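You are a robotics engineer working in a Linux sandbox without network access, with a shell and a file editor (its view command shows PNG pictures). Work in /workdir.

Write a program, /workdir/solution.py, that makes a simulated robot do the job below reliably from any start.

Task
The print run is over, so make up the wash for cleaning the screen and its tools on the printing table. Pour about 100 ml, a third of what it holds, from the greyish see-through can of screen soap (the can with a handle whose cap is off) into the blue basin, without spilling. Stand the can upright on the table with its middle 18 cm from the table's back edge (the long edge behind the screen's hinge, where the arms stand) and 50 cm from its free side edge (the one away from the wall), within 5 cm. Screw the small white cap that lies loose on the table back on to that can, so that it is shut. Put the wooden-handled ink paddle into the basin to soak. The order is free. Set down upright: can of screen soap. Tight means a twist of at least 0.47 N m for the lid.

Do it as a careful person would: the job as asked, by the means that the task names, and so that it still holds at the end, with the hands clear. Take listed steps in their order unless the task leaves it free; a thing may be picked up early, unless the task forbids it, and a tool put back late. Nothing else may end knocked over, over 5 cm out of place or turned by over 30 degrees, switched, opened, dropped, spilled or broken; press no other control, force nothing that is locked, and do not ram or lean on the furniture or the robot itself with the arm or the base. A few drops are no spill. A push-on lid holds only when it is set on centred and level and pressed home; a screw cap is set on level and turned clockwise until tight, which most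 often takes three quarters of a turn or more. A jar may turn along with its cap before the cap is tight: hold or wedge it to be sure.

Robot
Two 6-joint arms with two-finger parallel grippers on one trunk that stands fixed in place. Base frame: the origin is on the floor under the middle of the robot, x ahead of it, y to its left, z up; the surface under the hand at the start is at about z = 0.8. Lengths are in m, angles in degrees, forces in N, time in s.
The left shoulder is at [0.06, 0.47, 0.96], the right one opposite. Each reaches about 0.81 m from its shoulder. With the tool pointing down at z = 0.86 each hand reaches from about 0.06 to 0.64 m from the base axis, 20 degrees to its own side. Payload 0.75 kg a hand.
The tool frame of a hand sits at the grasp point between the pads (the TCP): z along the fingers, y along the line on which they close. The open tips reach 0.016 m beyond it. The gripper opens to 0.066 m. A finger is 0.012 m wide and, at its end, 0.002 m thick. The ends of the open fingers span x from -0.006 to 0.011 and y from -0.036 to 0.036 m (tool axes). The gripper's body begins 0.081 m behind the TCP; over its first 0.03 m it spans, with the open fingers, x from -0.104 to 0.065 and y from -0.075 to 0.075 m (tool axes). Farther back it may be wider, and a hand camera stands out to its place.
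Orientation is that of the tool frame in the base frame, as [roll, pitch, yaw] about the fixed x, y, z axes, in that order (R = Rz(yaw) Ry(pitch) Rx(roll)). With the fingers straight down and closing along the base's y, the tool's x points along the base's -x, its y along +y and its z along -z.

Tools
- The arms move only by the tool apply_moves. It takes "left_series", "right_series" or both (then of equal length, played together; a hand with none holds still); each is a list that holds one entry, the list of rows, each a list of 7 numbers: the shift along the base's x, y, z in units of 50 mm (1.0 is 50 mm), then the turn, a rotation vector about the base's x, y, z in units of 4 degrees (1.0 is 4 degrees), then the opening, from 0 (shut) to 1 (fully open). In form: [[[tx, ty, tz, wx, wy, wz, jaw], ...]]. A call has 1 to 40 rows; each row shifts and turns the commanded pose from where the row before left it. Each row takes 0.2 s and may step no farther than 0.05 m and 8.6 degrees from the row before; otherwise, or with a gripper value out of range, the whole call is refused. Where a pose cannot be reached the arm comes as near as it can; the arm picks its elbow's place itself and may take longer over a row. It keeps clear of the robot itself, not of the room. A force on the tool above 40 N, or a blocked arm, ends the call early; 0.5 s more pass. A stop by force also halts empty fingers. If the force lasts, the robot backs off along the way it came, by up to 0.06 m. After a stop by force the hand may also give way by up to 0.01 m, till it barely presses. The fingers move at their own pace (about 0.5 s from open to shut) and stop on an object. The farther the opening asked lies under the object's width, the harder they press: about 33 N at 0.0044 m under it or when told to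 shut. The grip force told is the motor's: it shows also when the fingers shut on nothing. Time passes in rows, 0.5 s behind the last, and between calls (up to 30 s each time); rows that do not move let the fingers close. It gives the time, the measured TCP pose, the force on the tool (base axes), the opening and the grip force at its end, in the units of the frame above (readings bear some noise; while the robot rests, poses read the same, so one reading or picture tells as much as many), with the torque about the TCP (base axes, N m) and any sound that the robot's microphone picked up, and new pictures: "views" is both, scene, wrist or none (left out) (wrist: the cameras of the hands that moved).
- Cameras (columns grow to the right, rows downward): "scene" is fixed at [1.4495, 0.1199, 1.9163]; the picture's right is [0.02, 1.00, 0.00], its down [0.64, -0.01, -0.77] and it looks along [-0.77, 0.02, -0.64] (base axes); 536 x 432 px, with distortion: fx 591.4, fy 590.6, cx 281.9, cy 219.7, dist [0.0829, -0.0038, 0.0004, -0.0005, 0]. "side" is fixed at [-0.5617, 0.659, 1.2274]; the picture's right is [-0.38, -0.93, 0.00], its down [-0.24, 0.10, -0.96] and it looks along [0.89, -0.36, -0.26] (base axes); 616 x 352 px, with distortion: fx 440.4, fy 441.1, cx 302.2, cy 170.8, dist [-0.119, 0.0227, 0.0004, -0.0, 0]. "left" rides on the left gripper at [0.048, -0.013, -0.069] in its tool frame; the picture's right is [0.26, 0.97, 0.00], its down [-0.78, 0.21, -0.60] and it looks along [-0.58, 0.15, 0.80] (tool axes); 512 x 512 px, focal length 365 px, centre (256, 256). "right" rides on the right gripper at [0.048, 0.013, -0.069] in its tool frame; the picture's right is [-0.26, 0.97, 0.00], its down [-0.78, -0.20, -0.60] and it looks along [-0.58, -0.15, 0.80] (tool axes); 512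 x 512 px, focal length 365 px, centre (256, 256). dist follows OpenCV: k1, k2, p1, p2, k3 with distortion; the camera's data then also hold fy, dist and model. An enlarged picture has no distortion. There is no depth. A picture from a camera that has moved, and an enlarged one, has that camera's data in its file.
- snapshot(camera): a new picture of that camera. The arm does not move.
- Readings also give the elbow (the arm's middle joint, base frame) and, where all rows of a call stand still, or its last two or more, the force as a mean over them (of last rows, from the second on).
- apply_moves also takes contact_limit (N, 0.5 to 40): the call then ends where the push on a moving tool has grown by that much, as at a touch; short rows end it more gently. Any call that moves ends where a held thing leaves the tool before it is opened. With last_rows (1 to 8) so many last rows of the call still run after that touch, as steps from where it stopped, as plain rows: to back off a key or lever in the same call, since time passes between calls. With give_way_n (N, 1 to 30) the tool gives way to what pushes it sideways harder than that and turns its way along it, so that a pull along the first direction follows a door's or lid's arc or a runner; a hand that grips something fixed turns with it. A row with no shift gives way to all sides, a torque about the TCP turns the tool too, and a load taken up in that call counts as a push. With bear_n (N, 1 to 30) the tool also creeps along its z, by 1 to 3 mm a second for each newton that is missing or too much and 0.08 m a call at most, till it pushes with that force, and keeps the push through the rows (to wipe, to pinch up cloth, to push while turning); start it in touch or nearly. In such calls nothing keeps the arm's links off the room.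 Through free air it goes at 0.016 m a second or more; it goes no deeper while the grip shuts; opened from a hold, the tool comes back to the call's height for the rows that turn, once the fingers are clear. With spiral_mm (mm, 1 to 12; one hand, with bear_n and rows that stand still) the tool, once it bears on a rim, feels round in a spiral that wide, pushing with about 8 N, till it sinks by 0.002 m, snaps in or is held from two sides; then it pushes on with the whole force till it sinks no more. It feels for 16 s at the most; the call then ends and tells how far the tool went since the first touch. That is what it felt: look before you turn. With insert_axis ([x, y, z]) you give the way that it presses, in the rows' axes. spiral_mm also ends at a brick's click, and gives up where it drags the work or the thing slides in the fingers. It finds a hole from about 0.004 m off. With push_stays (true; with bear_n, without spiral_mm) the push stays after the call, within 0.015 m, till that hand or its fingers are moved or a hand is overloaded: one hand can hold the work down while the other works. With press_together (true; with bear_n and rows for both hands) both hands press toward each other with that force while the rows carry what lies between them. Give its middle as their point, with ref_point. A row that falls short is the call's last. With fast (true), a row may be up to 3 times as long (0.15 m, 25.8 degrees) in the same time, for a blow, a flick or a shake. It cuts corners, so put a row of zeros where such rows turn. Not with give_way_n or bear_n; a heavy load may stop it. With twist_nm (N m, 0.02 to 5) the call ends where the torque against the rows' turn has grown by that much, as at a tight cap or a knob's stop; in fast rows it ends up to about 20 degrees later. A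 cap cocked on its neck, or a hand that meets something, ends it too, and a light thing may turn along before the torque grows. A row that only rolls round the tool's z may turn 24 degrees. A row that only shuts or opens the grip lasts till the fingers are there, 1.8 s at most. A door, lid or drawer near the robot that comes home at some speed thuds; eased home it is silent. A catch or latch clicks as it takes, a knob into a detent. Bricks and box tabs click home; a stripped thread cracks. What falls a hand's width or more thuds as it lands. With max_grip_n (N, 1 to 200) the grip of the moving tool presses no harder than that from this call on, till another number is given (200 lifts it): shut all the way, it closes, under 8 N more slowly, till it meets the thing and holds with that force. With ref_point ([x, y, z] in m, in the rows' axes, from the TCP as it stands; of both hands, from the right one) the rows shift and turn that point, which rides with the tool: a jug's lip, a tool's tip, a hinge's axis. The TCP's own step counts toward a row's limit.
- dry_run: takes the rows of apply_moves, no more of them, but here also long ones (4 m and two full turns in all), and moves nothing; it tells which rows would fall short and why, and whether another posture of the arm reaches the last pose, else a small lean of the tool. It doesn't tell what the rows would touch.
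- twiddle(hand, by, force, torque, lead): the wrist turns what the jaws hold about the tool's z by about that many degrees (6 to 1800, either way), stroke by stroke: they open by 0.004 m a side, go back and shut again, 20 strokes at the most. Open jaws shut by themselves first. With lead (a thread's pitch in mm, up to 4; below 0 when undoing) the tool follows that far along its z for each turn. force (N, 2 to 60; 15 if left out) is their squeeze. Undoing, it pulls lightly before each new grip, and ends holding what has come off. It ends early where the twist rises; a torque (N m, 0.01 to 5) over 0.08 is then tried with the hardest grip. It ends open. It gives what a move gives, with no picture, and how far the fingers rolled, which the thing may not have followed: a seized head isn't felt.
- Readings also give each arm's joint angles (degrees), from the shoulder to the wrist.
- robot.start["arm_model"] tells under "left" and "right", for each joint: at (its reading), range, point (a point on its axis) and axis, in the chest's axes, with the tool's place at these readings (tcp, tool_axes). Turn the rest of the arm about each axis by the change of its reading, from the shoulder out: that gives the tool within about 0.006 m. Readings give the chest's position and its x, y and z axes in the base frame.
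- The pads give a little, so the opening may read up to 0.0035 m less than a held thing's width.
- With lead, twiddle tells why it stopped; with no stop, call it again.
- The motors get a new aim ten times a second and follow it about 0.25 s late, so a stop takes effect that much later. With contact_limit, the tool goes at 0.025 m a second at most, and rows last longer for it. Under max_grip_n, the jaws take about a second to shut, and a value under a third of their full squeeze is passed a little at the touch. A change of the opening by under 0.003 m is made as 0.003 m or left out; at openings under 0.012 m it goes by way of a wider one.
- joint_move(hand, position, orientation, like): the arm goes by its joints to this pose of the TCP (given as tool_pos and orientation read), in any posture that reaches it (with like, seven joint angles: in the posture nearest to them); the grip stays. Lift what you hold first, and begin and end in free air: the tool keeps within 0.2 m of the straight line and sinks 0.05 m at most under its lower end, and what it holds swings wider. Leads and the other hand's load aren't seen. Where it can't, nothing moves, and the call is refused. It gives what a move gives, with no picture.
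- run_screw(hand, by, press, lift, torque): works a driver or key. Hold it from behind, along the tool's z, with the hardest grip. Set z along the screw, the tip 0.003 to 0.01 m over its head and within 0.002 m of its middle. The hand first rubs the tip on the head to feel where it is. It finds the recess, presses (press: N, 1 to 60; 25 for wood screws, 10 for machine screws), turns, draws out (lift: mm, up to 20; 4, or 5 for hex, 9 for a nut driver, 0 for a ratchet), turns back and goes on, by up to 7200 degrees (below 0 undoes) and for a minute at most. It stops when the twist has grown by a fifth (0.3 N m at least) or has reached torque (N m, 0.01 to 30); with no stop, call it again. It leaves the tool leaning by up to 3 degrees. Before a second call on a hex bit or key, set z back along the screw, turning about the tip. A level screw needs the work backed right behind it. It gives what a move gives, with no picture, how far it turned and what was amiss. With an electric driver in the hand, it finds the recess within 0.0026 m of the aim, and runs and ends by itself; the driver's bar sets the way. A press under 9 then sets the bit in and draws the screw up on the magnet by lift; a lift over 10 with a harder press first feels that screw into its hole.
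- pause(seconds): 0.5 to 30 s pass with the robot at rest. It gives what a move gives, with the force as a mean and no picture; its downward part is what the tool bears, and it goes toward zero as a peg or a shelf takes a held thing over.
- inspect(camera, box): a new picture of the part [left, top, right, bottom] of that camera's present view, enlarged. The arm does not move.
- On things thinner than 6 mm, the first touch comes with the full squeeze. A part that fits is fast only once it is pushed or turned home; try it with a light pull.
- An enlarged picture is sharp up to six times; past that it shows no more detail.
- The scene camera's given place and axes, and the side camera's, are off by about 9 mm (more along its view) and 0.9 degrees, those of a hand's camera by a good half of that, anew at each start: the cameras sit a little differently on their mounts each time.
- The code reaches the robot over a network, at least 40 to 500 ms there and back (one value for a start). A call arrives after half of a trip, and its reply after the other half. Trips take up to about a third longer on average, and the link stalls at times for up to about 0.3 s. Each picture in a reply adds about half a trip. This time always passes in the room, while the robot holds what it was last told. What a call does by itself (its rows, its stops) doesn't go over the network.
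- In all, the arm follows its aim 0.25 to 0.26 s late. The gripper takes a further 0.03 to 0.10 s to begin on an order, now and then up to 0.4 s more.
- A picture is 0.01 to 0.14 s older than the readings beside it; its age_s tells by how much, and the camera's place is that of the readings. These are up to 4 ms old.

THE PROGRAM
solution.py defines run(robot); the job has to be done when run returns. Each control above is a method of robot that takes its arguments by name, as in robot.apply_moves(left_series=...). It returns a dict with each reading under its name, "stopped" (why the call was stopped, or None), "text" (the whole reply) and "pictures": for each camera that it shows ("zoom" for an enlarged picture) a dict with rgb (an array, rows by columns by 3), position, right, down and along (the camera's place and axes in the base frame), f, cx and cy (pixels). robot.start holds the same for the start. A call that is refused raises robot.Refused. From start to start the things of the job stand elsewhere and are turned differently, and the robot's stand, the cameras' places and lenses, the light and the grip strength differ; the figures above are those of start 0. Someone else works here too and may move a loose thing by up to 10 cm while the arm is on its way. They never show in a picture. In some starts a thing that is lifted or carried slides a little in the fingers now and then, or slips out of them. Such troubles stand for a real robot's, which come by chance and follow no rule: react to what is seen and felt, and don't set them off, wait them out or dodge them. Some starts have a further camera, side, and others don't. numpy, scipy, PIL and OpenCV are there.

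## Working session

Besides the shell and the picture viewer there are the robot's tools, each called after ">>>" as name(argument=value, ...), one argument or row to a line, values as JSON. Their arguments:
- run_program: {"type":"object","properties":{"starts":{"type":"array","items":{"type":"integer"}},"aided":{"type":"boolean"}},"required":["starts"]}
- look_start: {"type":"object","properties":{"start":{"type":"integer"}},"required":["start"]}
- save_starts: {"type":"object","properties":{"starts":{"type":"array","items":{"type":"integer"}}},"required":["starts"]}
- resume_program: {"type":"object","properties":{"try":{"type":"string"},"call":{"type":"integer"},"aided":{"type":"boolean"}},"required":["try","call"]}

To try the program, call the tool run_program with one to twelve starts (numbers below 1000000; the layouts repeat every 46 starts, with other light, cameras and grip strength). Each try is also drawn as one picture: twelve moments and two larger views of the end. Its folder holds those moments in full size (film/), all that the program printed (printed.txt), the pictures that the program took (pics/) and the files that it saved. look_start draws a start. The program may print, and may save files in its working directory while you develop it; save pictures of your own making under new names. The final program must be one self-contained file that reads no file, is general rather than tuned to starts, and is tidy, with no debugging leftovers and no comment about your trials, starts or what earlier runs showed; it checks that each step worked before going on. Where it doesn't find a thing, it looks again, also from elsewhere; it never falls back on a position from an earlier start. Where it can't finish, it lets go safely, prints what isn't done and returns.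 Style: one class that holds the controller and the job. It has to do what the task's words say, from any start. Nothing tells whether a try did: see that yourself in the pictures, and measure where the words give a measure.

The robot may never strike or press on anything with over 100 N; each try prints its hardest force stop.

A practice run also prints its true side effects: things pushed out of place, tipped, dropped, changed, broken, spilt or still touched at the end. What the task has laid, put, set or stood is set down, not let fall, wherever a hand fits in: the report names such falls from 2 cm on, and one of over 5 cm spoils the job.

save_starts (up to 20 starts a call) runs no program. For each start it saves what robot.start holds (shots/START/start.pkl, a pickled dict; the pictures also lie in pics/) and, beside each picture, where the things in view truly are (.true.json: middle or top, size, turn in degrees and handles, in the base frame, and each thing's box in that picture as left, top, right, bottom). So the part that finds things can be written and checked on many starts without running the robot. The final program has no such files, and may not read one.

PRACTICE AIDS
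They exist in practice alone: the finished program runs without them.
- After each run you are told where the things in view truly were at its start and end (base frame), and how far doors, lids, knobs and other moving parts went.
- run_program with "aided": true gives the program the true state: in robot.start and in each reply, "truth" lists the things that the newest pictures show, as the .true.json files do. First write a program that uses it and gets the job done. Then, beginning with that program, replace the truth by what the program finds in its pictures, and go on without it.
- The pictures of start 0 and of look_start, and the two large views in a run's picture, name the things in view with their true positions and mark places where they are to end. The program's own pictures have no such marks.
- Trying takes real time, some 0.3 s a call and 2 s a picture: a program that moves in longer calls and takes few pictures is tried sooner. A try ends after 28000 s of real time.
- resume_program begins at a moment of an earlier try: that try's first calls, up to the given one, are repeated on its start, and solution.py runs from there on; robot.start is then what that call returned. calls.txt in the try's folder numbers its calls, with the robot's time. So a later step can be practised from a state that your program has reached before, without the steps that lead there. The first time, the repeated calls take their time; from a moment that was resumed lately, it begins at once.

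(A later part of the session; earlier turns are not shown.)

```bash
cd /workdir && cat src/b_2sight.py src/b_3can.py
```

```text
    # ---- finding the things ----

    def learn_colour(self, cams):
        """Take the table's colour in each camera as the measure for all other colours."""
        points = grid(0.34, 0.56, -0.3, 0.15, 0.004)
        for hand in SIDE:
            flats = [rectify(cam, cam.rgb, points) for cam in cams if cam.hand == hand]
            colours = np.vstack([flat[seen] for flat, seen in flats])
            self.table_colour[hand] = np.median(colours[colours[:, 0] > colours[:, 2]], 0)

    def tinted(self, cam):
        """Add to a picture how bright, wood-brown, olive and blue each pixel is."""
        light = np.log((blur(cam.rgb.astype(np.float32), 0.6) + 8) / (self.table_colour[cam.hand] + 8)).astype(np.float32)
        red, green, blue = np.moveaxis(blur(light, 1.0), 2, 0)
        cam.shade = light.mean(2)
        cam.bright = np.clip(light[..., :2].mean(2), -0.15, 0.8)
        cam.green = green - red
        cam.wood = np.clip((0.06 - cam.green) / 0.04, -1, 1)
        cam.dull_yellow = np.minimum((green - blue + 0.09) / 0.04, (0.4 - green) / 0.1)
        cam.olive = olive(cam, 0.037)
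        cam.blue = np.clip((blue - green - 0.2) / 0.1, -1, 1)
        return cam

    def find_edges(self, cams):
        """The table's back edge and its free side edge: where the brown wood begins."""
        def rise(profile, places):
            steps = np.convolve(profile, [1] * 20 + [-1] * 20, "valid") / 40
            if steps.max() < 0.4:
                raise Trouble("an edge of the table is not to be seen")
            return places[steps.argmax() + 20]

        points = grid(0.12, 0.5, -0.3, 0.2, 0.002)
        self.back_edge = rise(mosaic(cams, "wood", points)[0].mean(1), points[:, 0, 0])
        points = grid(self.back_edge + 0.02, self.back_edge + 0.2, -0.75, -0.15, 0.002)
        self.side_edge = rise(mosaic(cams, "wood", points)[0].mean(0), points[0, :, 1])

    def table_raster(self, step, height):
        return grid(self.back_edge - 0.04, self.back_edge + 0.4, self.side_edge + 0.02, self.side_edge + 1.15, step, height)

    def beside_basin(self, places):
        return self.basin is None or span(places, self.basin) > BASIN_RADIUS - 0.02

    def find_basin(self, cams):
        points = self.table_raster(0.003, BASIN_HEIGHT)
        place, _, likeness = match_flat(mosaic(cams, "blue", points), points, disc(BASIN_RADIUS, 0.125, 0.175), 0.18)
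        self.scores["basin"] = likeness
        return place if likeness > 0.5 else None

    def find_paddle(self, cams, near=None):
        """The paddle's middle and the heading of its blade."""
        if near is None:
            points = self.table_raster(0.003, 0.012)
            place, yaw, _ = match_flat(mosaic(cams, "bright", points), points, paddle_pattern, 0.125, range(0, 360, 4))
            near = SimpleNamespace(place=place, yaw=yaw)
        x, y, _ = near.place
        points = grid(x - 0.15, x + 0.15, y - 0.15, y + 0.15, 0.0012, 0.012)
        place, yaw, likeness = match_flat(mosaic(cams, "bright", points), points, paddle_pattern, 0.125,
                                          near.yaw + np.arange(-5, 6), near.place)
        self.scores["paddle"] = likeness
        return SimpleNamespace(place=place, yaw=yaw) if likeness > 0.6 else None

    def find_cap(self, cams, near=None):
        if near is None:
            points = self.table_raster(0.0015, CAP_HEIGHT)
        else:
            x, y, _ = near.place
            points = grid(x - 0.05, x + 0.05, y - 0.05, y + 0.05, 0.0004, CAP_HEIGHT)
        bright, seen = mosaic(cams, "bright", points)
        place, _, likeness = match_flat((bright, seen & self.beside_basin(points)), points, disc(CAP_RADIUS, 0, 0.027), 0.028)
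        self.scores["cap"] = likeness
        return SimpleNamespace(place=place, yaw=0) if likeness > 0.7 else None

    def find_can(self, cams):
        """The place of the can's axis and the heading of its handle, from its outline in several pictures."""
        def cover(x, model):
            points = in_pose(at_height(x, 0), spin(x[:, 2]), model)
            return sum(sample(cam.olive, project(cam, points), 0) for cam in cams).mean(-1) * self.beside_basin(x)

        middle = [self.back_edge + 0.2, self.side_edge + 0.5, 0]
        x, _ = best_of(lambda x: cover(x, CAN_POINTS * [0.8, 0.8, 1]), middle, [0.2, 0.45, 0], [0.01, 0.01, 1], 1)
        x, score = best_of(lambda x: cover(x, CAN_POINTS) + 0.6 * cover(x, HANDLE_POINTS), x, [0.015, 0.015, 180],
                           [0.003, 0.003, 7.5])
        self.scores["can"] = score
        return SimpleNamespace(place=at_height(x, 0), yaw=x[2]) if score > 1.5 else None

    def outline_fit(self, cam, yaws):
        """For turns of the can in its place: how many square centimetres of its outline a picture fills."""
        masks = np.zeros((len(yaws), *cam.green[::2, ::2].shape), np.uint8)
        centimetre = 0.005 * cam.f / np.linalg.norm(at_height(self.can.place, 0.12) - cam.p)
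        for mask, R in zip(masks, spin(yaws)):
            body, handle = ((4 * project(cam, in_pose(self.can.place, R, part))).astype(np.int32)
                            for part in (BODY_OUTLINE, HANDLE_POINTS))
            cv2.fillConvexPoly(mask, cv2.convexHull(body), 1, shift=3)
            cv2.polylines(mask, [handle], False, 1, round(1.4 * centimetre + 0.5), shift=3)
        core = cam.green[::2, ::2][masks.all(0) & (cam.clear[::2, ::2] > 0)]
        if len(core) < 20:
            return np.zeros(len(yaws))
        return (masks * olive(cam, np.median(core) - 0.07)[::2, ::2]).sum((1, 2)) / centimetre**2

    def find_top(self, cam, reach):
        """The middle of the can's mouth, or of its cap, near where it is thought to be; renews the can's stand."""
        guess = at_height(self.can.place, self.can_height)
        top = find_circle(cam, CAP_RINGS if "cap" in self.stowed else MOUTH_RINGS, guess, reach, 0.004 if cam.located else 0.02)
        if top is not None and cam.located:
            self.can.place = at_height(top, 0)
            yaws = self.can.yaw + np.arange(-24, 25, 2)
            fit = self.outline_fit(cam, yaws)
            self.scores["yaw"] = fit.max() - max(fit[0], fit[-1])
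            if (cam.p - top)[2] > 0.7 * span(cam.p, top) and fit.max() > max(fit[0], fit[-1]) + 1:
                self.can.yaw = yaws[fit.argmax()]
        return top

    def study_can(self):
        """Look down on the can, from several sides if need be, to be sure of its place and its handle's side."""
        hand = min(SIDE, key=lambda hand: span(shoulder(hand), self.can.place))
        self.make_room_for(hand)
        yaws, fits = np.arange(0, 360, 3), []
        for slope, aside in ((80, 0), (68, 70), (68, -70)):
            side = bearing(shoulder(hand) - self.can.place) + aside
            cam = self.view_from(hand, at_height(self.can.place, self.can_height), side, slope, 0.19, (70, 16, 0.08))
            if cam and cam.located and self.find_top(cam, 0.028) is not None:
                fits.append(self.outline_fit(cam, yaws))
                fit = sum(fits)
                self.can.yaw = yaws[fit.argmax()]
                self.note("study", self.can, fit.max() - fit[np.abs(wrap(yaws - self.can.yaw)) > 45].max())
                if fit.max() > fit[np.abs(wrap(yaws - self.can.yaw)) > 45].max() + 1.5:
                    break
        if not fits:
            self.can = None

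    def take_stock(self, cams):
        """Find the things that are still loose on the table in a set of located pictures."""
        for name in ("basin", "can", "paddle", "cap"):
            if name not in self.stowed:
                setattr(self, name, getattr(self, "find_" + name)(cams))
        if self.can is not None:
            self.study_can()

    def look_round(self):
        """Look over the whole table anew."""
        self.take_stock([cam for hand in SIDE for cam in self.sweep(hand, self.look) if cam.located])

    def need(self, *names):
        """Make sure that things are known, looking again where they are not."""
        for _ in range(2):
            if any(getattr(self, name) is None for name in names):
                self.look_round()
        for name in names:
            if getattr(self, name) is None:
                raise Trouble(f"the {name} is not to be found")

    # ---- moving the can ----

    def table_place(self, offsets):
        return np.array([self.back_edge, self.side_edge, TABLE_Z]) + offsets

    def clear_of_cap(self, places):
        return np.full(len(places), 1.0) if self.cap is None else span(places, self.cap.place)

    def clear_of_paddle(self, places):
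        if self.paddle is None:
            return np.full(len(places), 1.0)
        line = self.paddle.place + np.linspace(-PADDLE_HALF, PADDLE_HALF, 9)[:, None] * heading(self.paddle.yaw)
        return span(places[:, None], line).min(1)

    def free_places(self):
        """Places on the table where the can could stand."""
        x, y = combinations(np.arange(-0.1, 0.061, 0.02), np.arange(-0.28, 0.081, 0.02))
        places = self.table_place(GOAL + np.column_stack([x, y, 0 * x]))
        return places[(span(places, self.basin) > BASIN_RADIUS + 0.08) & (self.clear_of_cap(places) > 0.09)
                      & (self.clear_of_paddle(places) > 0.085)]

    def neck_pose(self, place, toward, kind):
        lean, roll, height = NECK_GRIPS[kind].T
        return at_height(place, height + self.can_height - CAN_HEIGHT), attitude(toward, lean, roll)

    @staticmethod
    def hover(p, R):
        """The place over a grip from which the whole hand is higher than the can."""
        lowest = in_pose(p, R, HAND_POINTS)[..., 2].min(-1)
        return p + np.multiply.outer(TABLE_Z + CAN_HEIGHT + 0.035 - lowest, UP)

    def grip_costs(self, hand, places):
        """Costs by place, turn of the can, and heading and kind of the grip as the can stands now."""
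        n, toward, kind = combinations(np.arange(len(places)), TURNS, np.arange(len(NECK_GRIPS)))
        p, R = self.neck_pose(places[n], toward, kind)
        way = np.stack([p, p + (LIFT + SAG) * UP, self.hover(p, R)], 1)
        costs = self.ease(hand, way, np.stack([R] * 3, 1), [True, True, False]).reshape(len(places), len(TURNS), -1)
        handle = np.abs(wrap(self.can.yaw - TURNS))[:, None]
        beside = (handle < 62) | ((handle > 130) & (NECK_GRIPS[:, 0] <= 40))
        return by_turn(costs) + np.where(beside, 0, np.inf)

    def carry_way(self, start, toward, kind, place, swing):
        """Poses of the hand while the lifted can goes from a start to a place and turns by an angle."""
        share = np.linspace(0, 1, 13)
        spots = start[..., None, :] + share[:, None] * (place - start)[..., None, :]
        p, R = self.neck_pose(spots, np.expand_dims(toward, -1) + share * np.expand_dims(swing, -1),
                              np.expand_dims(kind, -1).T)
        return p + LIFT * UP, R

    def carry_costs(self, hand, start, toward, kind, place, turned):
        """Costs of carrying the can from starts to places, each the better way round, and the angles of those ways."""
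        swings, costs = np.array([turned % 360, turned % 360 - 360]), []
        for swing in swings:
            p, R = self.carry_way(start, toward, kind, place, swing)
            clear = span(p, self.basin).min(1) >= np.minimum(BASIN_RADIUS + 0.075, span(start, self.basin) - 0.002)
            effort = MOVE_PRICE + span(start, place) + np.abs(swing) / 1000
            costs.append(np.where(clear, effort + np.maximum(self.ease(hand, p, R), self.ease(hand, p + SAG * UP, R)), np.inf))
        return np.min(costs, 0), np.choose(np.argmin(costs, 0), swings)

    def costs_before(self, cost, hand, places, grip):
        """From the costs of the can's stands: their costs if the hand may first move the can once."""
        ends = (cost[..., None, None] + grip).reshape(cost.size, -1)
        totals = grip.reshape(cost.size, -1) + ends.min(0)
        stand = np.flatnonzero(totals.min(1) + MOVE_PRICE < cost.ravel())
        before = cost.copy()
        if len(stand):
            way = totals[stand].argmin(1)
            (n, k), (m, turned) = (np.unravel_index(index, cost.shape) for index in (stand, ends.argmin(0)[way]))
            j, kind = np.unravel_index(way, grip.shape[2:])
            carry, _ = self.carry_costs(hand, places[n], TURNS[j] + TURNS[k], kind, places[m], TURNS[turned] - TURNS[k])
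            before[n, k] = np.minimum(cost[n, k], totals[stand, way] + carry)
        return before

    def plan_move(self, wanted):
        """The next move toward a wanted stand of the can: hand, heading and kind of grip, place, turn.

        wanted gives the costs by place and turn. None if no move is worth its price.
        """
        places = np.vstack([self.can.place, self.free_places()])
        grips = {hand: self.grip_costs(hand, places) for hand in SIDE}
        cost = wanted(places, grips) + np.zeros(len(TURNS))
        best, least = (cost[0, 0], None), cost.min()
        for moves in (1, 2, 3, 4):
            if best[0] < least + moves * (MOVE_PRICE + 1):
                break
            if moves > 1:
                cost = np.min([self.costs_before(cost, hand, places, grips[hand]) for hand in SIDE], 0)
            for hand, grip in grips.items():
                total = cost[..., None, None] + grip + grip[0, 0]
                order = np.argsort(total, None)[:min(1500, (total < best[0]).sum())]
                if len(order):
                    n, k, j, kind = np.unravel_index(order, total.shape)
                    carry, swing = self.carry_costs(hand, self.can.place, TURNS[j], kind, places[n], TURNS[k])
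                    m = (total.flat[order] + carry).argmin()
                    if total.flat[order[m]] + carry[m] < best[0]:
                        best = total.flat[order[m]] + carry[m], (hand, TURNS[j[m]], kind[m], places[n[m]], swing[m])
        if not np.isfinite(best[0]):
            raise Trouble("there is no way to move the can to where it is needed")
        return best[1]

    def take_can(self, hand, toward, kind):
        """Grip the can by its neck. False if it is no longer where it was seen, or the grip fails."""
        p, R = self.neck_pose(self.can.place, toward, kind)
        below = p - at_height(self.can.place, self.can_height)
        self.travel(hand, (self.hover(p, R), R), rest=2)
        for rise, reach in ((0.035, 0.022), (0.0, 0.012), (0.0, 0.006)):
            top = self.find_top(self.look(hand), reach)
            if top is not None:
                self.reach(hand, (top + below + rise * UP, R), tries=1 if rise else 4)
            elif reach > 0.01:
                break
        else:
            self.held = SimpleNamespace(top=-R.T @ below, axes=self.where(hand)[1].T,
                                        sag=(self.aim[hand][0] - self.reading(hand)[0])[2])
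            if self.seize(hand, WIDTH["cap" if "cap" in self.stowed else "neck"]):
                return True
        self.failed[hand].append((p, R))
        self.let_go(hand)
        return False

    def slide(self, hand):
        """How far the can has sunk in the fingers; infinite where its mouth is not to be seen there."""
        cam = self.tinted(self.picture(hand))
        cam.clear[:] = 1
        top = find_circle(cam, MOUTH_RINGS, self.held.top, 0.012, 0.016, self.held.axes)
        self.scores["slide"] = cam.score, top is not None and (top - self.held.top) @ self.held.axes * 1e3
        return np.inf if top is None else (self.held.top - top) @ self.held.axes[:, 2]

    def lift_can(self, hand, height):
        """Raise the can by a height, whatever the arm sags. False if it has left the fingers."""
        goal = self.where(hand)[0][2] + height
        for _ in range(4):
            missing = goal - self.where(hand)[0][2]
            if missing < 0.008 or not self.holds(hand):
                break
            self.shift(hand, (missing + 0.01) * UP, step=0.015, rest=1)
        return self.holds(hand)

    def carry(self, hand, poses):
        """Take the can through poses, the aim above them by as much as the arm sags. False if that fails."""
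        stops, sag = 0, None
        while poses and stops < 3 and self.holds(hand):
            sag = sag if stops else (self.aim[hand][0] - self.reading(hand)[0])[2]
            if self.follow(hand, [(p + sag * UP, R) for p, R in poses[:4]], step=0.02, step_turn=5.0):
                poses = poses[4:]
            elif self.holds(hand):
                stops += 1
                self.loaded_bend = min(self.loaded_bend + 3, LOADED_BEND + 15)
                self.shift(hand, sag * UP, step=0.02)
        return not poses and self.holds(hand)

    def set_can_down(self, hand, pose):
        """Lower the can until the table has taken its weight, and let go."""
        self.look(hand)
        p, R = self.where(hand)
        aim_p, aim_R = self.as_true(hand, self.aim[hand])
        over = np.r_[(aim_p + pose[0] - p)[:2], aim_p[2]]
        self.follow(hand, [(over, aim_R)], step=0.015)
        self.follow(hand, [(np.r_[over[:2], pose[0][2] + self.held.sag - 0.003], pose[1])], step=0.008, rest=2)
        self.can.place = at_height(self.where(hand)[0], 0)
        self.let_go(hand)

    def can_stands(self, hand):
        return self.find_top(self.look(hand), 0.022) is not None

    def arrange(self, wanted):
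        """Move the can, in as many steps as it takes, until it stands as wanted."""
        for _ in range(10):
            self.need("can", "basin")
            move = self.plan_move(wanted)
            if move is None:
                return
            hand, toward, kind, place, swing = move
            self.make_room_for(hand)
            moved = self.take_can(hand, toward, kind)
            if moved:
                way = list(zip(*self.carry_way(self.can.place, toward, kind, place, swing)))
                if self.lift_can(hand, LIFT) and self.carry(hand, way[1:]):
                    self.can.yaw += swing
                else:
                    moved = False
                p, R = way[-1] if moved else self.where(hand)
                self.set_can_down(hand, (self.neck_pose(p, 0, kind)[0], R))
            if not (moved and self.can_stands(hand)):
                self.look_round()
        raise Trouble("the can did not get to where it is needed")
```

```bash
cd /workdir && cat src/b_4pour.py src/b_5pick.py
```

```text
    # ---- pouring ----

    def pour_pose(self, toward, side, tilt):
        """The hand over the basin, the can tipped sideways by a tilt, its lowest corner clear of the rim."""
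        angle = np.radians(tilt)
        height = np.maximum(0.225, 0.15 + 0.155 * np.cos(angle) + 0.05 * np.sin(angle))
        place = self.basin - 0.02 * np.expand_dims(side, -1) * heading(toward + 90)
        lean, roll, _ = NECK_GRIPS[-1]
        return at_height(place, height), turn(-np.expand_dims(side * tilt, -1) * heading(toward)) @ attitude(toward, lean, roll)

    def plan_tilt(self):
        """The heading of the left hand over the basin, and the side to which it tips the can."""
        toward, side = combinations(np.arange(-105, -29, 7.5), (-1, 1))
        p, R = self.pour_pose(toward[:, None], side[:, None], np.arange(0, 111, 10))
        costs = self.ease("left", p + SAG * UP, R) + 0.1 * (side > 0) + np.abs(toward + 70) / 500
        if not np.isfinite(costs.min()):
            raise Trouble("the left arm cannot tip the can over the basin")
        return toward[costs.argmin()], side[costs.argmin()]

    def pour_way(self, start, grip):
        """Poses of the hand from a stand of the can to over the basin, rising as it comes near."""
        toward, side = self.plan_tilt()
        end = self.pour_pose(toward, side, 0)[0]
        p, R = self.carry_way(start, grip, -1, end, wrap(toward - grip))
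        return at_height(p, np.interp(span(p, self.basin), [0.27, 0.45], [end[2] - TABLE_Z, 0.2])), R

    def pour_costs(self, places, grips):
        """Costs by place, turn of the can and heading of the grip with which the left hand would pour."""
        n, grip = combinations(np.arange(len(places)), TURNS)
        p, R = self.pour_way(places[n], grip)
        return grips["left"][..., -1] + by_turn(self.ease("left", p + SAG * UP, R).reshape(len(places), -1))

    def roomy(self, places):
        """A cost for standing the can near the cap or the paddle."""
        return -3 * (np.minimum(self.clear_of_cap(places), 0.16) + np.minimum(self.clear_of_paddle(places), 0.16))[:, None]

    def plan_pour(self):
        """Bring the can to where it can be taken for pouring; gives the heading of that grip."""
        self.arrange(lambda places, grips: self.pour_costs(places, grips).min(2) + self.roomy(places))
        places = self.can.place[None]
        return TURNS[self.pour_costs(places, {"left": self.grip_costs("left", places)})[0, 0].argmin()]

    def pool_radius(self, cam):
        """The radius of the round pool on the basin's floor."""
        x, y, _ = self.basin
        points = grid(x - 0.12, x + 0.12, y - 0.12, y + 0.12, 0.0012, 0.005)
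        blue, seen = rectify(cam, cam.blue, points)
        at_rim = on_plane(cam, project(cam, points), BASIN_HEIGHT)
        seen &= span(at_rim, self.basin) < BASIN_RADIUS - 0.016
        points, wet = points[seen], -blue[seen]

        def gains(middle):
            return np.bincount((span(points, middle) / 0.0005).astype(int), wet, 240)[:240].cumsum()

        middle, _ = best_of(lambda x: np.array([gains(middle).max() for middle in x]), self.basin[:2], [0.008] * 2, [0.004] * 2)
        return 0.0005 * gains(middle).argmax()

    def tilt(self, hand):
        """How far the held can is tipped."""
        return np.degrees(np.arccos((self.where(hand)[1] @ self.held.axes)[2, 2]))

    def gauge(self, cam):
        """Wait for the stream to end and add up what the last bit of tilt has poured.

        The pool's growth tells it; where fresh soap spreads inside the pool, or the floor is covered, the tilt does.
        """
        def radius_now():
            return self.pool_radius(self.close_up(cam, at_height(self.basin, 0.02), BASIN_RADIUS))

        if self.flow_tilt is None and radius_now() < 0.012:
            return
        self.call("pause", seconds=4.5)
        radius, tilt = radius_now(), self.tilt("left")
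        grown = max(0, POOL_VOLUME * radius**2 - self.pool)
        due = TILT_VOLUME * max(0, tilt - (self.flow_tilt or tilt))
        self.poured += grown if grown > 0.6 * due and radius < 0.102 else max(grown, due)
        self.pool, self.flow_tilt = self.pool + grown, max(tilt, self.flow_tilt or 0)
        self.note("pool", round(tilt, 1), self.T and self.T["soap"]["tilt"], round(radius * 1e3, 1), round(grown), round(due), round(self.poured), self.width("left"))

    def dose(self, cam):
        """Tip the can bit by bit until enough is poured or the grip gives, and raise it again."""
        toward, side = self.plan_tilt()
        if not self.carry("left", [self.pour_pose(toward, side, tilt) for tilt in range(0, 71, 10)]):
            return
        lag = self.as_true("left", self.aim["left"])[0] - self.where("left")[0]
        tilt, width = 76, self.width("left")
        while self.poured < DOSE - 5 and tilt < 112:
            p, R = self.pour_pose(toward, side, tilt)
            if not self.follow("left", [(p + lag, R)], step_turn=2) or self.width("left") < width - 0.002:
                break
            self.gauge(cam)
            tilt += min(2, (DOSE - self.poured) / TILT_VOLUME)
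        back = [self.pour_pose(toward, side, angle) for angle in range(80, -1, -10)]
        self.follow("left", [(p + lag, R) for p, R in back], step=0.02, step_turn=5)

    def basin_view(self):
        """A picture of the basin by the right hand, in which the basin is found anew."""
        for side, slope in ((-115, 52), (-100, 45), (-125, 58)):
            cam = self.view_from("right", self.basin, side, slope, 0.5, (25, 12, 0.2))
            place = self.find_basin([cam]) if cam and cam.located else None
            self.note("basin", place, self.scores["basin"])
            if place is not None:
                if span(place, self.basin) > 0.012:
                    self.basin = place
                return cam
        return None

    def pour(self):
        for _ in range(6):
            grip = self.plan_pour()
            self.make_room_for("left")
            if not self.take_can("left", grip, -1):
                self.look_round()
                continue
            home, way = self.where("left"), list(zip(*self.pour_way(self.can.place, grip)))
            seat = self.slide("left")
            try:
                if self.lift_can("left", way[0][0][2] - home[0][2]) and self.carry("left", way[1:]):
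                    cam = self.basin_view()
                    if cam and self.slide("left") < min(seat, 0.002) + 0.005:
                        self.dose(cam)
            finally:
                self.park("right")
                nearest = np.argmin([span(p, self.where("left")[0]) for p, _ in way])
                self.carry("left", way[nearest::-1] + [(home[0] + LIFT * UP, home[1])])
                self.set_can_down("left", home)
            if not self.can_stands("left"):
                self.look_round()
            if self.poured >= DOSE - 10:
                return
        raise Trouble(f"only about {self.poured:.0f} ml are poured")

    # ---- the flat things: cap and paddle ----

    @staticmethod
    def pinch_pose(place, R):
        """The hand that pinches a flat thing whose underside is at a place, its fingertips just higher than that."""
        lowest = ((TIP_CORNERS - PINCH) @ np.swapaxes(R, -1, -2))[..., 2].min(-1)
        return place + np.multiply.outer(0.002 - lowest, UP) - R @ PINCH, R

    def pinch_spot(self, name):
        thing = getattr(self, name)
        return thing.place + (name == "paddle") * PADDLE_PINCH * heading(thing.yaw)

    def pinches(self, name, most_lean):
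        """The tool axes with which a flat thing can be pinched, and their costs."""
        ways = self.paddle.yaw + np.array([0, 180]) if name == "paddle" else TURNS
        toward, lean, roll = combinations(ways, np.arange(0, most_lean + 1, 7.5), (0, 180))
        R = attitude(toward, lean, roll)
        tips = in_pose(*self.pinch_pose(self.pinch_spot(name), R), FINGER_POINTS[::3]).reshape(-1, 3)
        clear = self.clear_of_cap(tips) if name == "paddle" else self.clear_of_paddle(tips)
        return R, lean / 100 + 2.0 * (clear.reshape(-1, 2).min(1) < 0.028)

    def pinch_costs(self, hand, p, R):
        return self.ease(hand, np.stack([p - APPROACH * R[..., 2], p, p + 0.1 * UP], -2), np.stack([R] * 3, -3), False)

    def choose_pinch(self, p, R, costs, keep_clear=None):
        """The index of the cheapest pinch (its poses on the second axis); the can is moved if it hinders them all."""
        usable = np.flatnonzero(np.isfinite(costs))
        if not len(usable):
            raise Trouble("a thing lies out of reach")
        points = in_pose(p[usable], R[usable], np.vstack([HAND_POINTS, BODY_POINTS - APPROACH * UP])).reshape(len(usable), -1, 3)
        low = points[..., 2] < TABLE_Z + CAN_HEIGHT + 0.03

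        def costs_with(places):
            gap = np.where(low, span(points, places[:, None, None]), 1).min(-1)
            if keep_clear is not None:
                gap = np.minimum(gap, span(keep_clear.reshape(-1, 3), places[:, None]).min(-1, keepdims=True))
            return np.where(gap > 0.095, costs[usable] + 0.006 / np.clip(gap - 0.07, 0.025, 0.06), np.inf)

        self.arrange(lambda places, _: costs_with(places).min(1)[:, None])
        return usable[costs_with(self.can.place[None]).argmin()]

    def pinch(self, name, hand, R):
        """Come down on a flat thing and take it. False if it is no longer where it was seen, or the grip fails."""
        planned = getattr(self, name)
        pose = self.pinch_pose(self.pinch_spot(name), R)
        self.make_room_for(hand)
        self.travel(hand, (pose[0] - APPROACH * R[:, 2], R), rest=2)
        for back in (0.055, 0.015, 0.0):
            cam = self.look(hand)
            if back:
                found = getattr(self, "find_" + name)([cam], planned)
                self.note("sight", name, found, self.scores[name])
                if found is None or span(found.place, planned.place) > 0.025:
                    break
                setattr(self, name, found)
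                pose = self.pinch_pose(self.pinch_spot(name), spin(found.yaw - planned.yaw) @ R)
            self.reach(hand, (pose[0] - back * pose[1][:, 2], pose[1]), tries=1 if back > 0.03 else 4)
        else:
            p, R = self.where(hand)
            self.pinched = SimpleNamespace(place=R.T @ (found.place - p), axes=R.T @ spin(found.yaw))
            if self.seize(hand, WIDTH[name]):
                return True
        self.failed[hand].append(pose)
        self.let_go(hand)
        return False

    def hand_for(self, place, axes):
        """The pose of the hand that has the pinched thing at a place and in given axes."""
        R = axes @ self.pinched.axes.T
        return place - R @ self.pinched.place, R

    def lay(self, name, hand, place, yaw):
        """Lay the pinched thing on the table."""
        for rise, tries in ((0.02, 2), (0.004, 3), (-0.001, 1)):
            self.reach(hand, self.hand_for(place + rise * UP, spin(yaw)), tries=tries)
            if rise > 0.01:
                self.look(hand)
        self.let_go(hand, WIDTH[name] + 0.02)
        found = getattr(self, "find_" + name)([self.look(hand)], SimpleNamespace(place=place, yaw=yaw))
        setattr(self, name, found)

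    def shift_flat(self, name, place, swing=0):
        """Have the right hand lay a flat thing elsewhere, carrying it low unless the can cannot make way."""
        thing, (R, costs) = getattr(self, name), self.pinches(name, 45)
        share = np.linspace(0, 1, 5)
        places = thing.place + share[:, None] * (place - thing.place)
        spots = places + spin(share * swing) @ (self.pinch_spot(name) - thing.place)
        p, R = self.pinch_pose(spots, spin(share * swing) @ R[:, None])
        costs = costs + self.pinch_costs("right", p, R).max(1) + self.ease("right", p, R, False)
        ends = in_pose(places, spin(thing.yaw + share * swing), np.outer([-1, 1], [(name == "paddle") * PADDLE_HALF, 0, 0]))
        try:
            k, height = self.choose_pinch(p, R, costs, ends), 0.045
        except Trouble:
            k, height = self.choose_pinch(p[:, ::4], R[:, ::4], costs, ends[::4]), CAN_HEIGHT + 0.04
        if not self.pinch(name, "right", R[k, 0]):
            return self.look_round()
        yaws = getattr(self, name).yaw + share * swing
        self.follow("right", [self.hand_for(spot + height * UP, spin(yaw)) for spot, yaw in zip(places, yaws)])
        if self.holds("right"):
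            return self.lay(name, "right", place, yaws[-1])
        self.let_go("right")
        return self.look_round()

    def basin_room(self, points):
        """The least distance of points (on the last axis) from the basin's wall and rim."""
        radius, height = span(points, self.basin), points[..., 2] - TABLE_Z
        wall = np.interp(height, [0, BASIN_HEIGHT], [BASIN_FLOOR, BASIN_RADIUS - 0.005])
        return np.maximum(height - BASIN_HEIGHT, wall - radius).min(-1)

    def paddle_way(self, yaw):
        """Places and axes of the paddle from over where it lies, to over the basin and down to its floor."""
        share = np.minimum(np.arange(9) / 6, 1)
        places = self.paddle.place + share[:, None] * (self.basin - self.paddle.place)
        heights = np.array([0.16, 0.2, 0.21, 0.21, 0.21, 0.21, 0.21, 0.1, 0.01])
        return at_height(places, heights), spin(self.paddle.yaw + share * wrap(yaw - self.paddle.yaw))

    def soak_paddle(self):
        shifted = False
        for _ in range(7):
            self.need("paddle", "basin", "can")
            if span(self.paddle.place, self.basin) < 0.05:
                self.paddle = None
                self.stowed.add("paddle")
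                return
            R, costs = self.pinches("paddle", 37.5)
            p, R = self.pinch_pose(self.pinch_spot("paddle"), R)
            costs = costs + self.pinch_costs("left", p, R)
            onward = []
            for yaw in TURNS:
                places, axes = self.paddle_way(yaw)
                swing = axes @ spin(-self.paddle.yaw)
                way = places + np.einsum("wij,gj->gwi", swing, p - self.paddle.place), swing @ R[:, None]
                room = self.basin_room(in_pose(way[0][:, -1], way[1][:, -1], HAND_POINTS))
                free = self.way_costs("left", way[0] + 0.015 * UP, way[1], False)
                onward.append(np.where(room > 0.02, free + 0.004 / np.clip(room, 0.02, 0.05), np.inf))
            costs = costs + np.min(onward, 0)
            self.note("paddle cost", costs.min())
            if costs.min() > (np.inf if shifted and np.isfinite(costs.min()) else 2.5):
                shifted = True
                self.shift_flat("paddle", np.array([self.back_edge + 0.07, min(0.03, self.basin[1] - 0.27), TABLE_Z]),
                                wrap(2 * (self.paddle.yaw - 105)) / -2)
                continue
            k = self.choose_pinch(p[:, None], R[:, None], costs, self.paddle.place + np.outer([-1, 1], PADDLE_HALF * heading(self.paddle.yaw)))
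            if not (self.pinch("paddle", "left", R[k]) and self.sink_paddle(TURNS[np.argmin(onward, 0)[k]])):
                self.look_round()
        raise Trouble("the paddle did not get into the basin")

    def sink_paddle(self, yaw):
        """Lay the pinched paddle on the basin's floor. True if it is then seen there."""
        def hand_way():
            return [self.hand_for(*pose) for pose in zip(*self.paddle_way(yaw))]

        self.reach("left", (self.where("left")[0] + 0.1 * UP, self.where("left")[1]), tries=1)
        over = self.holds("left") and self.follow("left", hand_way()[:-2], rest=2) and self.basin_view()
        self.park("right")
        self.look("left")
        if not (over and self.holds("left")):
            self.put_back("left")
            return False
        way = hand_way()
        self.reach("left", way[-3], within=0.01, tries=1)
        self.reach("left", way[-2], tries=2)
        self.reach("left", (way[-1][0] + 0.025 * UP, way[-1][1]), tries=3)
        self.reach("left", way[-1], within=0.004, tries=2)
        self.let_go("left", 0.045)
        cam = self.view_from("left", self.basin, bearing(shoulder("left") - self.basin), 80, 0.33, (90, 10, 0.06))
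        self.paddle = cam and self.find_paddle([cam], SimpleNamespace(place=self.basin, yaw=yaw))
        self.note("soaked", self.paddle, self.scores["paddle"])
        return self.paddle is not None
```

```bash
cd /workdir && cat src/b_6cap.py src/b_7job.py src/z_run.py dev.py e16.py off.py
```

```text
    # ---- capping ----

    @staticmethod
    def handle_way(place, yaw):
        """Poses of the left hand on its way to the can's handle: high, before it, and on it (on the last axis)."""
        R = attitude(yaw + 180, 75, 180)
        p = at_height(place + 0.055 * heading(yaw), 0.136)
        before = p - 0.05 * R[..., 2]
        return np.stack([before + 0.12 * UP, before, p], -2), np.stack([R] * 3, -3)

    def screw_costs(self, places):
        """Costs by place of the can and heading of the right hand that stands upright over it."""
        n, toward = combinations(np.arange(len(places)), TURNS)
        p, R = self.pinch_pose(at_height(places[n], CAP_SEAT - CAP_HEIGHT), attitude(toward))
        costs = self.ease("right", np.stack([p, p + 0.06 * UP], 1), np.stack([R, R], 1))
        return costs.reshape(len(places), -1)

    def capping_costs(self, places, _):
        """Costs by place and turn of the can for holding it with the left hand and capping it with the right."""
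        n, swing = combinations(np.arange(len(places)), TURNS)
        costs = self.ease("left", *self.handle_way(places[n], self.can.yaw + swing), False).reshape(len(places), -1)
        return costs + np.where(self.clear_of_cap(places) > 0.16, self.screw_costs(places).min(1), np.inf)[:, None]

    def hold_handle(self):
        """Pinch the can's handle with the left hand, so that the can cannot turn."""
        self.make_room_for("left")
        for stage, tries in enumerate((0, 2, 4)):
            p, R = self.handle_way(self.can.place, self.can.yaw)
            if tries:
                self.reach("left", (p[stage], R[stage]), tries=tries)
            else:
                self.travel("left", (p[stage], R[stage]), rest=2)
            if stage < 2 and self.find_top(self.look("left"), 0.022) is None:
                break
        else:
            if self.seize("left", WIDTH["handle"]):
                return True
        self.failed["left"].append((p[2], R[2]))
        self.release_handle()
        return False

    def release_handle(self):
        self.grip("left", OPENING)
        p, R = self.where("left")
        self.reach("left", (p - 0.05 * R[:, 2], R), tries=1)
        self.reach("left", (self.hover(p - 0.05 * R[:, 2], R), R), tries=1)

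    def seat_cap(self):
        """Set the pinched cap level on the can's neck. True if it has sunk over it."""
        away = np.abs(wrap(TURNS - self.can.yaw - 180))
        R = attitude(TURNS[(self.screw_costs(self.can.place[None])[0] + away / 200).argmin()])
        axes = spin(bearing(R[:, 0]) - bearing(self.pinched.axes[0]))
        beside = self.hand_for(at_height(self.can.place - 0.021 * R[:, 0], CAN_HEIGHT + 0.045), axes)
        p, R = self.where("right")
        self.follow("right", [(np.r_[p[:2], beside[0][2] + 0.01], R)])
        if not self.holds("right"):
            return False
        self.travel("right", beside, rest=2)
        self.reach("right", beside, within=0.003, tries=2)
        cam, rise = self.look("right"), CAP_HEIGHT * self.pinched.axes[:, 2]
        own = placed(cam, *self.mount["right"])
        top = find_held_cap(own, self.pinched.place + rise)
        self.note("inhand", top, self.pinched.place + rise, own.score)
        mouth = self.find_top(cam, 0.022)
        if top is None or mouth is None:
            return False
        self.pinched.place = top - rise
        for height, within in ((0.008, 0.002), (0.004, 0.001)):
            self.reach("right", self.hand_for(at_height(mouth, CAN_HEIGHT + height), axes), within)
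            self.look("right")
        self.rel("over")
        for search in ({}, {"spiral_mm": 5}):
            self.play("right", [], rest=14, bear_n=4, insert_axis=[0, 0, -1], **search)
            self.aim["right"] = self.reading("right")
            self.look("right")
            self.rel("on")
            p, R = self.where("right")
            self.note("seat", p + R @ top)
            if (p + R @ top)[2] < TABLE_Z + CAP_SEAT + 0.005:
                return self.holds("right")
        return False

    def roll(self, by, step, rise=0.0, **options):
        """Roll the right hand about the cap's axis, clockwise from above. True if nothing ended it early."""
        (p, R), middle = self.aim["right"], self.pinched.place * [1, 1, 0]
        shares = np.linspace(0, 1, int(abs(by) / step) + 2)[1:]
        return self.play("right", [(p + R @ (middle - spin(share * by) @ middle) + share * rise * UP, R @ spin(share * by))
                                   for share in shares], **options)

    def regrip_cap(self, seat):
        """Let go of the cap, roll the wrist all the way back and take the cap again."""
        self.jaw["right"] = 1.0
        self.shift("right", 0.003 * UP, rest=2)
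        self.shift("right", 0.027 * UP)
        self.roll(-ROLL_END - self.joints("right")[5], 8, rest=1)
        R = self.where("right")[1]
        self.reach("right", self.hand_for(seat, spin(bearing((R @ self.pinched.axes)[:, 0]))))
        return abs(self.grip("right", 0) - WIDTH["cap"]) < 0.004

    def tighten(self):
        """Turn the snug cap on in small steps; gives the greatest twist that the wrist felt."""
        most = 0
        for _ in range(6):
            self.roll(7, 2)
            most = max(most, -np.dot(self.state["right_ft_torque"], self.reading("right")[1][:, 2]))
            self.note("twist", most)
            if most > FIRM_TWIST:
                break
        return most

    def screw_cap(self):
        """Turn the seated cap down stroke by stroke. True once the twist tells that it is tight."""
        self.save("seated")
        p, R = self.where("right")
        seat, snug = p + R @ self.pinched.place - 0.001 * UP, False
        for _ in range(8):
            if self.joints("right")[5] > ROLL_END - (45 if snug else 15) and not self.regrip_cap(seat):
                break
            if not snug:
                by = ROLL_END - self.joints("right")[5]
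                snug = not self.roll(by, 6, -THREAD_PITCH * by / 360, twist_nm=SNUG_TWIST)
                self.call("snapshot", camera="right"); self.rel("stroke")
            elif self.tighten() > TIGHT_TWIST:
                self.call("snapshot", camera="right"); self.rel("tight")
                return True
            else:
                snug = False
        return False

    def cap_can(self):
        for _ in range(6):
            self.need("cap", "can", "basin")
            spot = np.array([self.back_edge + 0.12, max(self.side_edge + 0.08, -0.38), TABLE_Z])
            if span(self.cap.place, spot) > 0.04:
                swing = bearing(spot - shoulder("right")) - bearing(self.cap.place - shoulder("right"))
                self.shift_flat("cap", spot, swing)
                continue
            self.arrange(self.capping_costs)
            R, costs = self.pinches("cap", 0)
            p, R = self.pinch_pose(self.cap.place, R)
            k = self.choose_pinch(p[:, None], R[:, None], costs + self.pinch_costs("right", p, R))
            self.save("station")
            if not self.hold_handle():
                self.look_round()
                continue
            self.rel("handle")
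            seated = self.pinch("cap", "right", R[k]) and self.seat_cap()
            if seated:
                tight = self.screw_cap()
                self.let_go("right")
            elif self.jaw["right"] == 0:
                self.put_back("right")
            self.release_handle()
            if seated:
                self.cap, self.can_height = None, CAP_SEAT - 0.002
                self.stowed.add("cap")
                if not self.can_stands("right"):
                    self.look_round()
                if not tight:
                    raise Trouble("the cap is on, but does not get tight")
                return
            self.look_round()
        raise Trouble("the cap did not get on the can")

    # ---- the whole job ----

    def stand_can(self):
        def costs(places, _):
            miss = span(places[:, None] + 0.007 * heading(self.can.yaw + TURNS), self.table_place(GOAL))
            miss[0, 0] -= 0.008
            return np.where(miss < 0.028, 600 * miss**2, np.inf)

        self.arrange(costs)

    def attempt(self, step):
        """Run a step. If it cannot be finished, put back what the hands hold and give the reason."""
        try:
            step()
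            return None
        except Exception as trouble:
            reason = str(trouble)
        for hand in ("right", "left"):
            if self.jaw[hand] < 1:
                with suppress(Trouble):
                    self.put_back(hand)
        return reason

    def do(self):
        steps = {"pour the soap": self.pour, "soak the paddle": self.soak_paddle,
                 "screw the cap on": self.cap_can, "stand the can in its place": self.stand_can}
        unseen = self.attempt(self.survey) and self.attempt(self.survey)
        for name, step in steps.items():
            reason = unseen or self.attempt(step)
            print(f"Not done: {name}, because {reason}." if reason else f"Done: {name}.")
        for hand in SIDE:
            with suppress(Trouble):
                self.park(hand)


def run(robot):
    WashJob(robot).do()
import pickle, time as _time, traceback
np.set_printoptions(precision=4,suppress=True,linewidth=200)
class Dev(WashJob):
    def __init__(s,robot):
        s.log=[]; s.notes=[]; s.T={}; s.t0=_time.time()
        for t in robot.start.get('truth',[]): s.keep(t)
        super().__init__(robot)
    def call(s,name,**a):
        r=super().call(name,**a); s.log.append((name,a,{k:v for k,v in r.items() if k!='pictures'})); s.flush()
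        for t in r.get('truth',[]): s.keep(t)
        extra=[l for l in r['text'].split('\n') if not l.startswith(('left_','right_','chest','time_s','left joints','right joints','stops so far'))]
        if name not in('snapshot','inspect') and (extra or r['stopped']): s.note('  !',name,r['stopped'],extra)
        return r
    def note(s,*a):
        s.notes.append('[%d %.0f] '%(len(s.log),s.state['time_s'])+' '.join(str(np.round(x,4)) if isinstance(x,(np.ndarray,float)) else str(x) for x in a))
    def look(s,hand):
        c=super().look(hand); pass
        s.cams.append((len(s.log),SimpleNamespace(**{k:v for k,v in vars(c).items() if k in('p','R','f','c','hand','reading','width','located','matches')},png=cv2.imencode('.jpg',c.rgb,[1,97])[1])))
        s.note('look',hand,getattr(c,'matches',0),np.round(s.error[hand][0]*1e3,1),np.round(turn_of(s.error[hand][1]),1)); return c
    cams=[]
    def keep(s,t):
        k=t['name'].split()[-1]
        if k!='lid' or t['name']=='lid': s.T[k]=t
    def flush(s):
        if len(s.log)%20==0:
            import resource
            open('notes.txt','w').write('\n'.join(s.notes)+'\n'); open('mem.txt','w').write('%d MB %.0f cpu %d calls %.0f real\n'%(resource.getrusage(0).ru_maxrss/1024,_time.process_time(),len(s.log),_time.time()-s.t0))
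    def st(s,h,tag=''):
        S=s.state; s.note(tag,h,'p',s.where(h)[0],'lag',np.round((s.reading(h)[0]-s.aim[h][0])*1e3,1),np.round(turn_of(s.reading(h)[1]@s.aim[h][1].T),1),'F',S[h+'_ft_force'],'T',S[h+'_ft_torque'],'w',S[h+'_gripper_width'],S[h+'_finger_force'],'q',np.round(s.joints(h)).astype(int))
    def tr(s,n):
        t=s.T[n]; s.note('TRUE',n,t['centre'],t.get('yaw'),t.get('tilt'),{k:v for k,v in t.items() if k not in('name','centre','size','yaw','tilt','box')})
    def true_can(s):
        t=s.T['soap']; return at_height(np.array(t['centre'])-0.0145*heading(t['yaw']),0),t['yaw']
    def zoom(s,cam,P,half):
        pic=s.robot.start['pictures'].get(cam) or s.pics0[cam]; c=camera(pic); u,v=project(c,np.array(P)); H,W=c.rgb.shape[:2]
        hw=min(half*c.f/np.linalg.norm(P-c.p),W/2-1); hh=hw*H/W; u=np.clip(u,hw,W-hw); v=np.clip(v,hh,H-hh)
        return s.call('inspect',camera=cam,box=[int(u-hw),int(v-hh),int(u+hw),int(v+hh)])
    def truths(s):
        if not s.T: return
        mm=lambda a,b: None if a is None else np.round((a-b)[:2]*1e3).astype(int)
        ax,yaw=s.true_can(); p=s.paddle
        s.note('ERR basin',mm(s.basin,s.T['basin']['centre']),'can',s.can and (mm(s.can.place,ax),round(wrap(s.can.yaw-yaw))),'at',ax,yaw,'tilt',s.T['soap']['tilt'],'pad',p and (mm(p.place,s.T['paddle']['centre']),round(wrap(p.yaw-s.T['paddle']['yaw']))),'cap',s.cap and mm(s.cap.place,s.T['lid']['centre']) if 'lid' in s.T else s.cap)
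    def plan_move(s,*a):
        m=super().plan_move(*a); s.note('MOVE',m); return m
    def find_top(s,cam,reach):
        t=super().find_top(cam,reach); s.note('top',t,round(cam.score,2),'yaw',s.can.yaw,round(s.scores.get('yaw',0),2),s.T and s.T['soap']['yaw']); return t
    def take_can(s,h,*a):
        r=super().take_can(h,*a); s.st(h,'TAKE %s'%r); return r
    def let_go(s,h,*a):
        s.st(h,'letgo'); super().let_go(h,*a)
    def look_round(s):
        s.note('LOOKROUND'); super().look_round(); s.truths()
    def dump(s):
        def thin(c):
            if c is not None:
                for k in('shade','bright','wood','olive','blue','green','dull_yellow'): vars(c).pop(k,None)
        for c in [c for k,c in s.cams]+getattr(s,'views',[])+[c for z in getattr(s,'zs',[]) for c in z[3:]]: thin(c)
        for n,a,r in s.log: r.pop('pictures',None)
        s.state.pop('pictures',None)
        open('notes.txt','w').write('\n'.join(s.notes)+'\n')
        pickle.dump(dict(log=s.log,cams=s.cams,start=s.robot.start,vars={k:v for k,v in vars(s).items() if k not in('robot','log','notes','cams','attempt')}),open('log.pkl','wb'))
def run(robot):
    s=Dev(robot)
    try: experiment(s)
    except Exception: s.note(traceback.format_exc()); print(traceback.format_exc()[-700:])
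    s.dump()
def aid(s):
    s.basin=at_height(np.array(s.T['basin']['centre']),0); k=s.T['table']['top']; s.back_edge=k[0]-0.125; s.side_edge=k[1]-0.6
    p,y=s.true_can(); s.can=SimpleNamespace(place=p,yaw=y)
def _save(s,tag):
    v={k:v for k,v in vars(s).items() if k not in('robot','log','notes','cams','views','zs','state','attempt')}
    pickle.dump(v,open('ck_%s.pkl'%tag,'wb')); s.note('CHECKPOINT',tag,len(s.log))
def _restore(s,run,tag):
    vars(s).update(pickle.load(open('/workdir/runs/%s/ck_%s.pkl'%(run,tag),'rb')))
Dev.save=_save; Dev.restore=_restore
def _rel(s,tag):
    if s.T:
        ax,yaw=s.true_can(); l=s.T['lid']; s.note('REL',tag,'lid-axis',np.round((np.array(l['centre'])-ax)*1e3,1),'tilt',l['tilt'],'can yaw',yaw,s.T['soap']['tilt'],ax,'rel',wrap(l['yaw']-yaw))
    s.st('right'); s.st('left')
Dev.rel=_rel
def _slide(s,h):
    v=WashJob.slide(s,h); s.note('slide',v,s.scores['slide'],s.width(h)); return v
Dev.slide=_slide
def experiment(s):
    def attempt(step):
        s.note('STEP',step.__name__); s.save(step.__name__)
        def traced():
            try:
                r=step()
                if step.__name__=='survey': s.views=r; s.note(s.scores)
            except Exception: s.note('FAILED',traceback.format_exc()); raise
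        r=WashJob.attempt(s,traced)
        if s.map is not None and s.side_edge is not None: s.truths()
        return r
    import io,contextlib
    s.attempt=attempt; o=io.StringIO()
    with contextlib.redirect_stdout(o): s.do()
    print(round(s.poured),'ml',o.getvalue().count('Done'),[l for l in o.getvalue().split('\n') if l.startswith('Not')])
import pickle,sys,numpy as np,time,glob
from cur import *
from mont import mont
def load(run):
    L=pickle.load(open(run+'/log.pkl','rb'))
    s=WashJob.__new__(WashJob); s.table_colour={}; s.scores={}; vars(s).update(L['vars'])
    T={}
    for k,c in L['cams']:
        if hasattr(c,'png'):
            c.rgb=cv2.imdecode(c.png,1); own=WashJob.masked(placed(c,*s.mount[c.hand])); c.clear=own.clear
    for r in [L['start']]+[r for n,a,r in L['log'][:21]]:
        for x in r.get('truth',[]): T.setdefault(x['name'].split()[-1],x)
    return s,L,T
```

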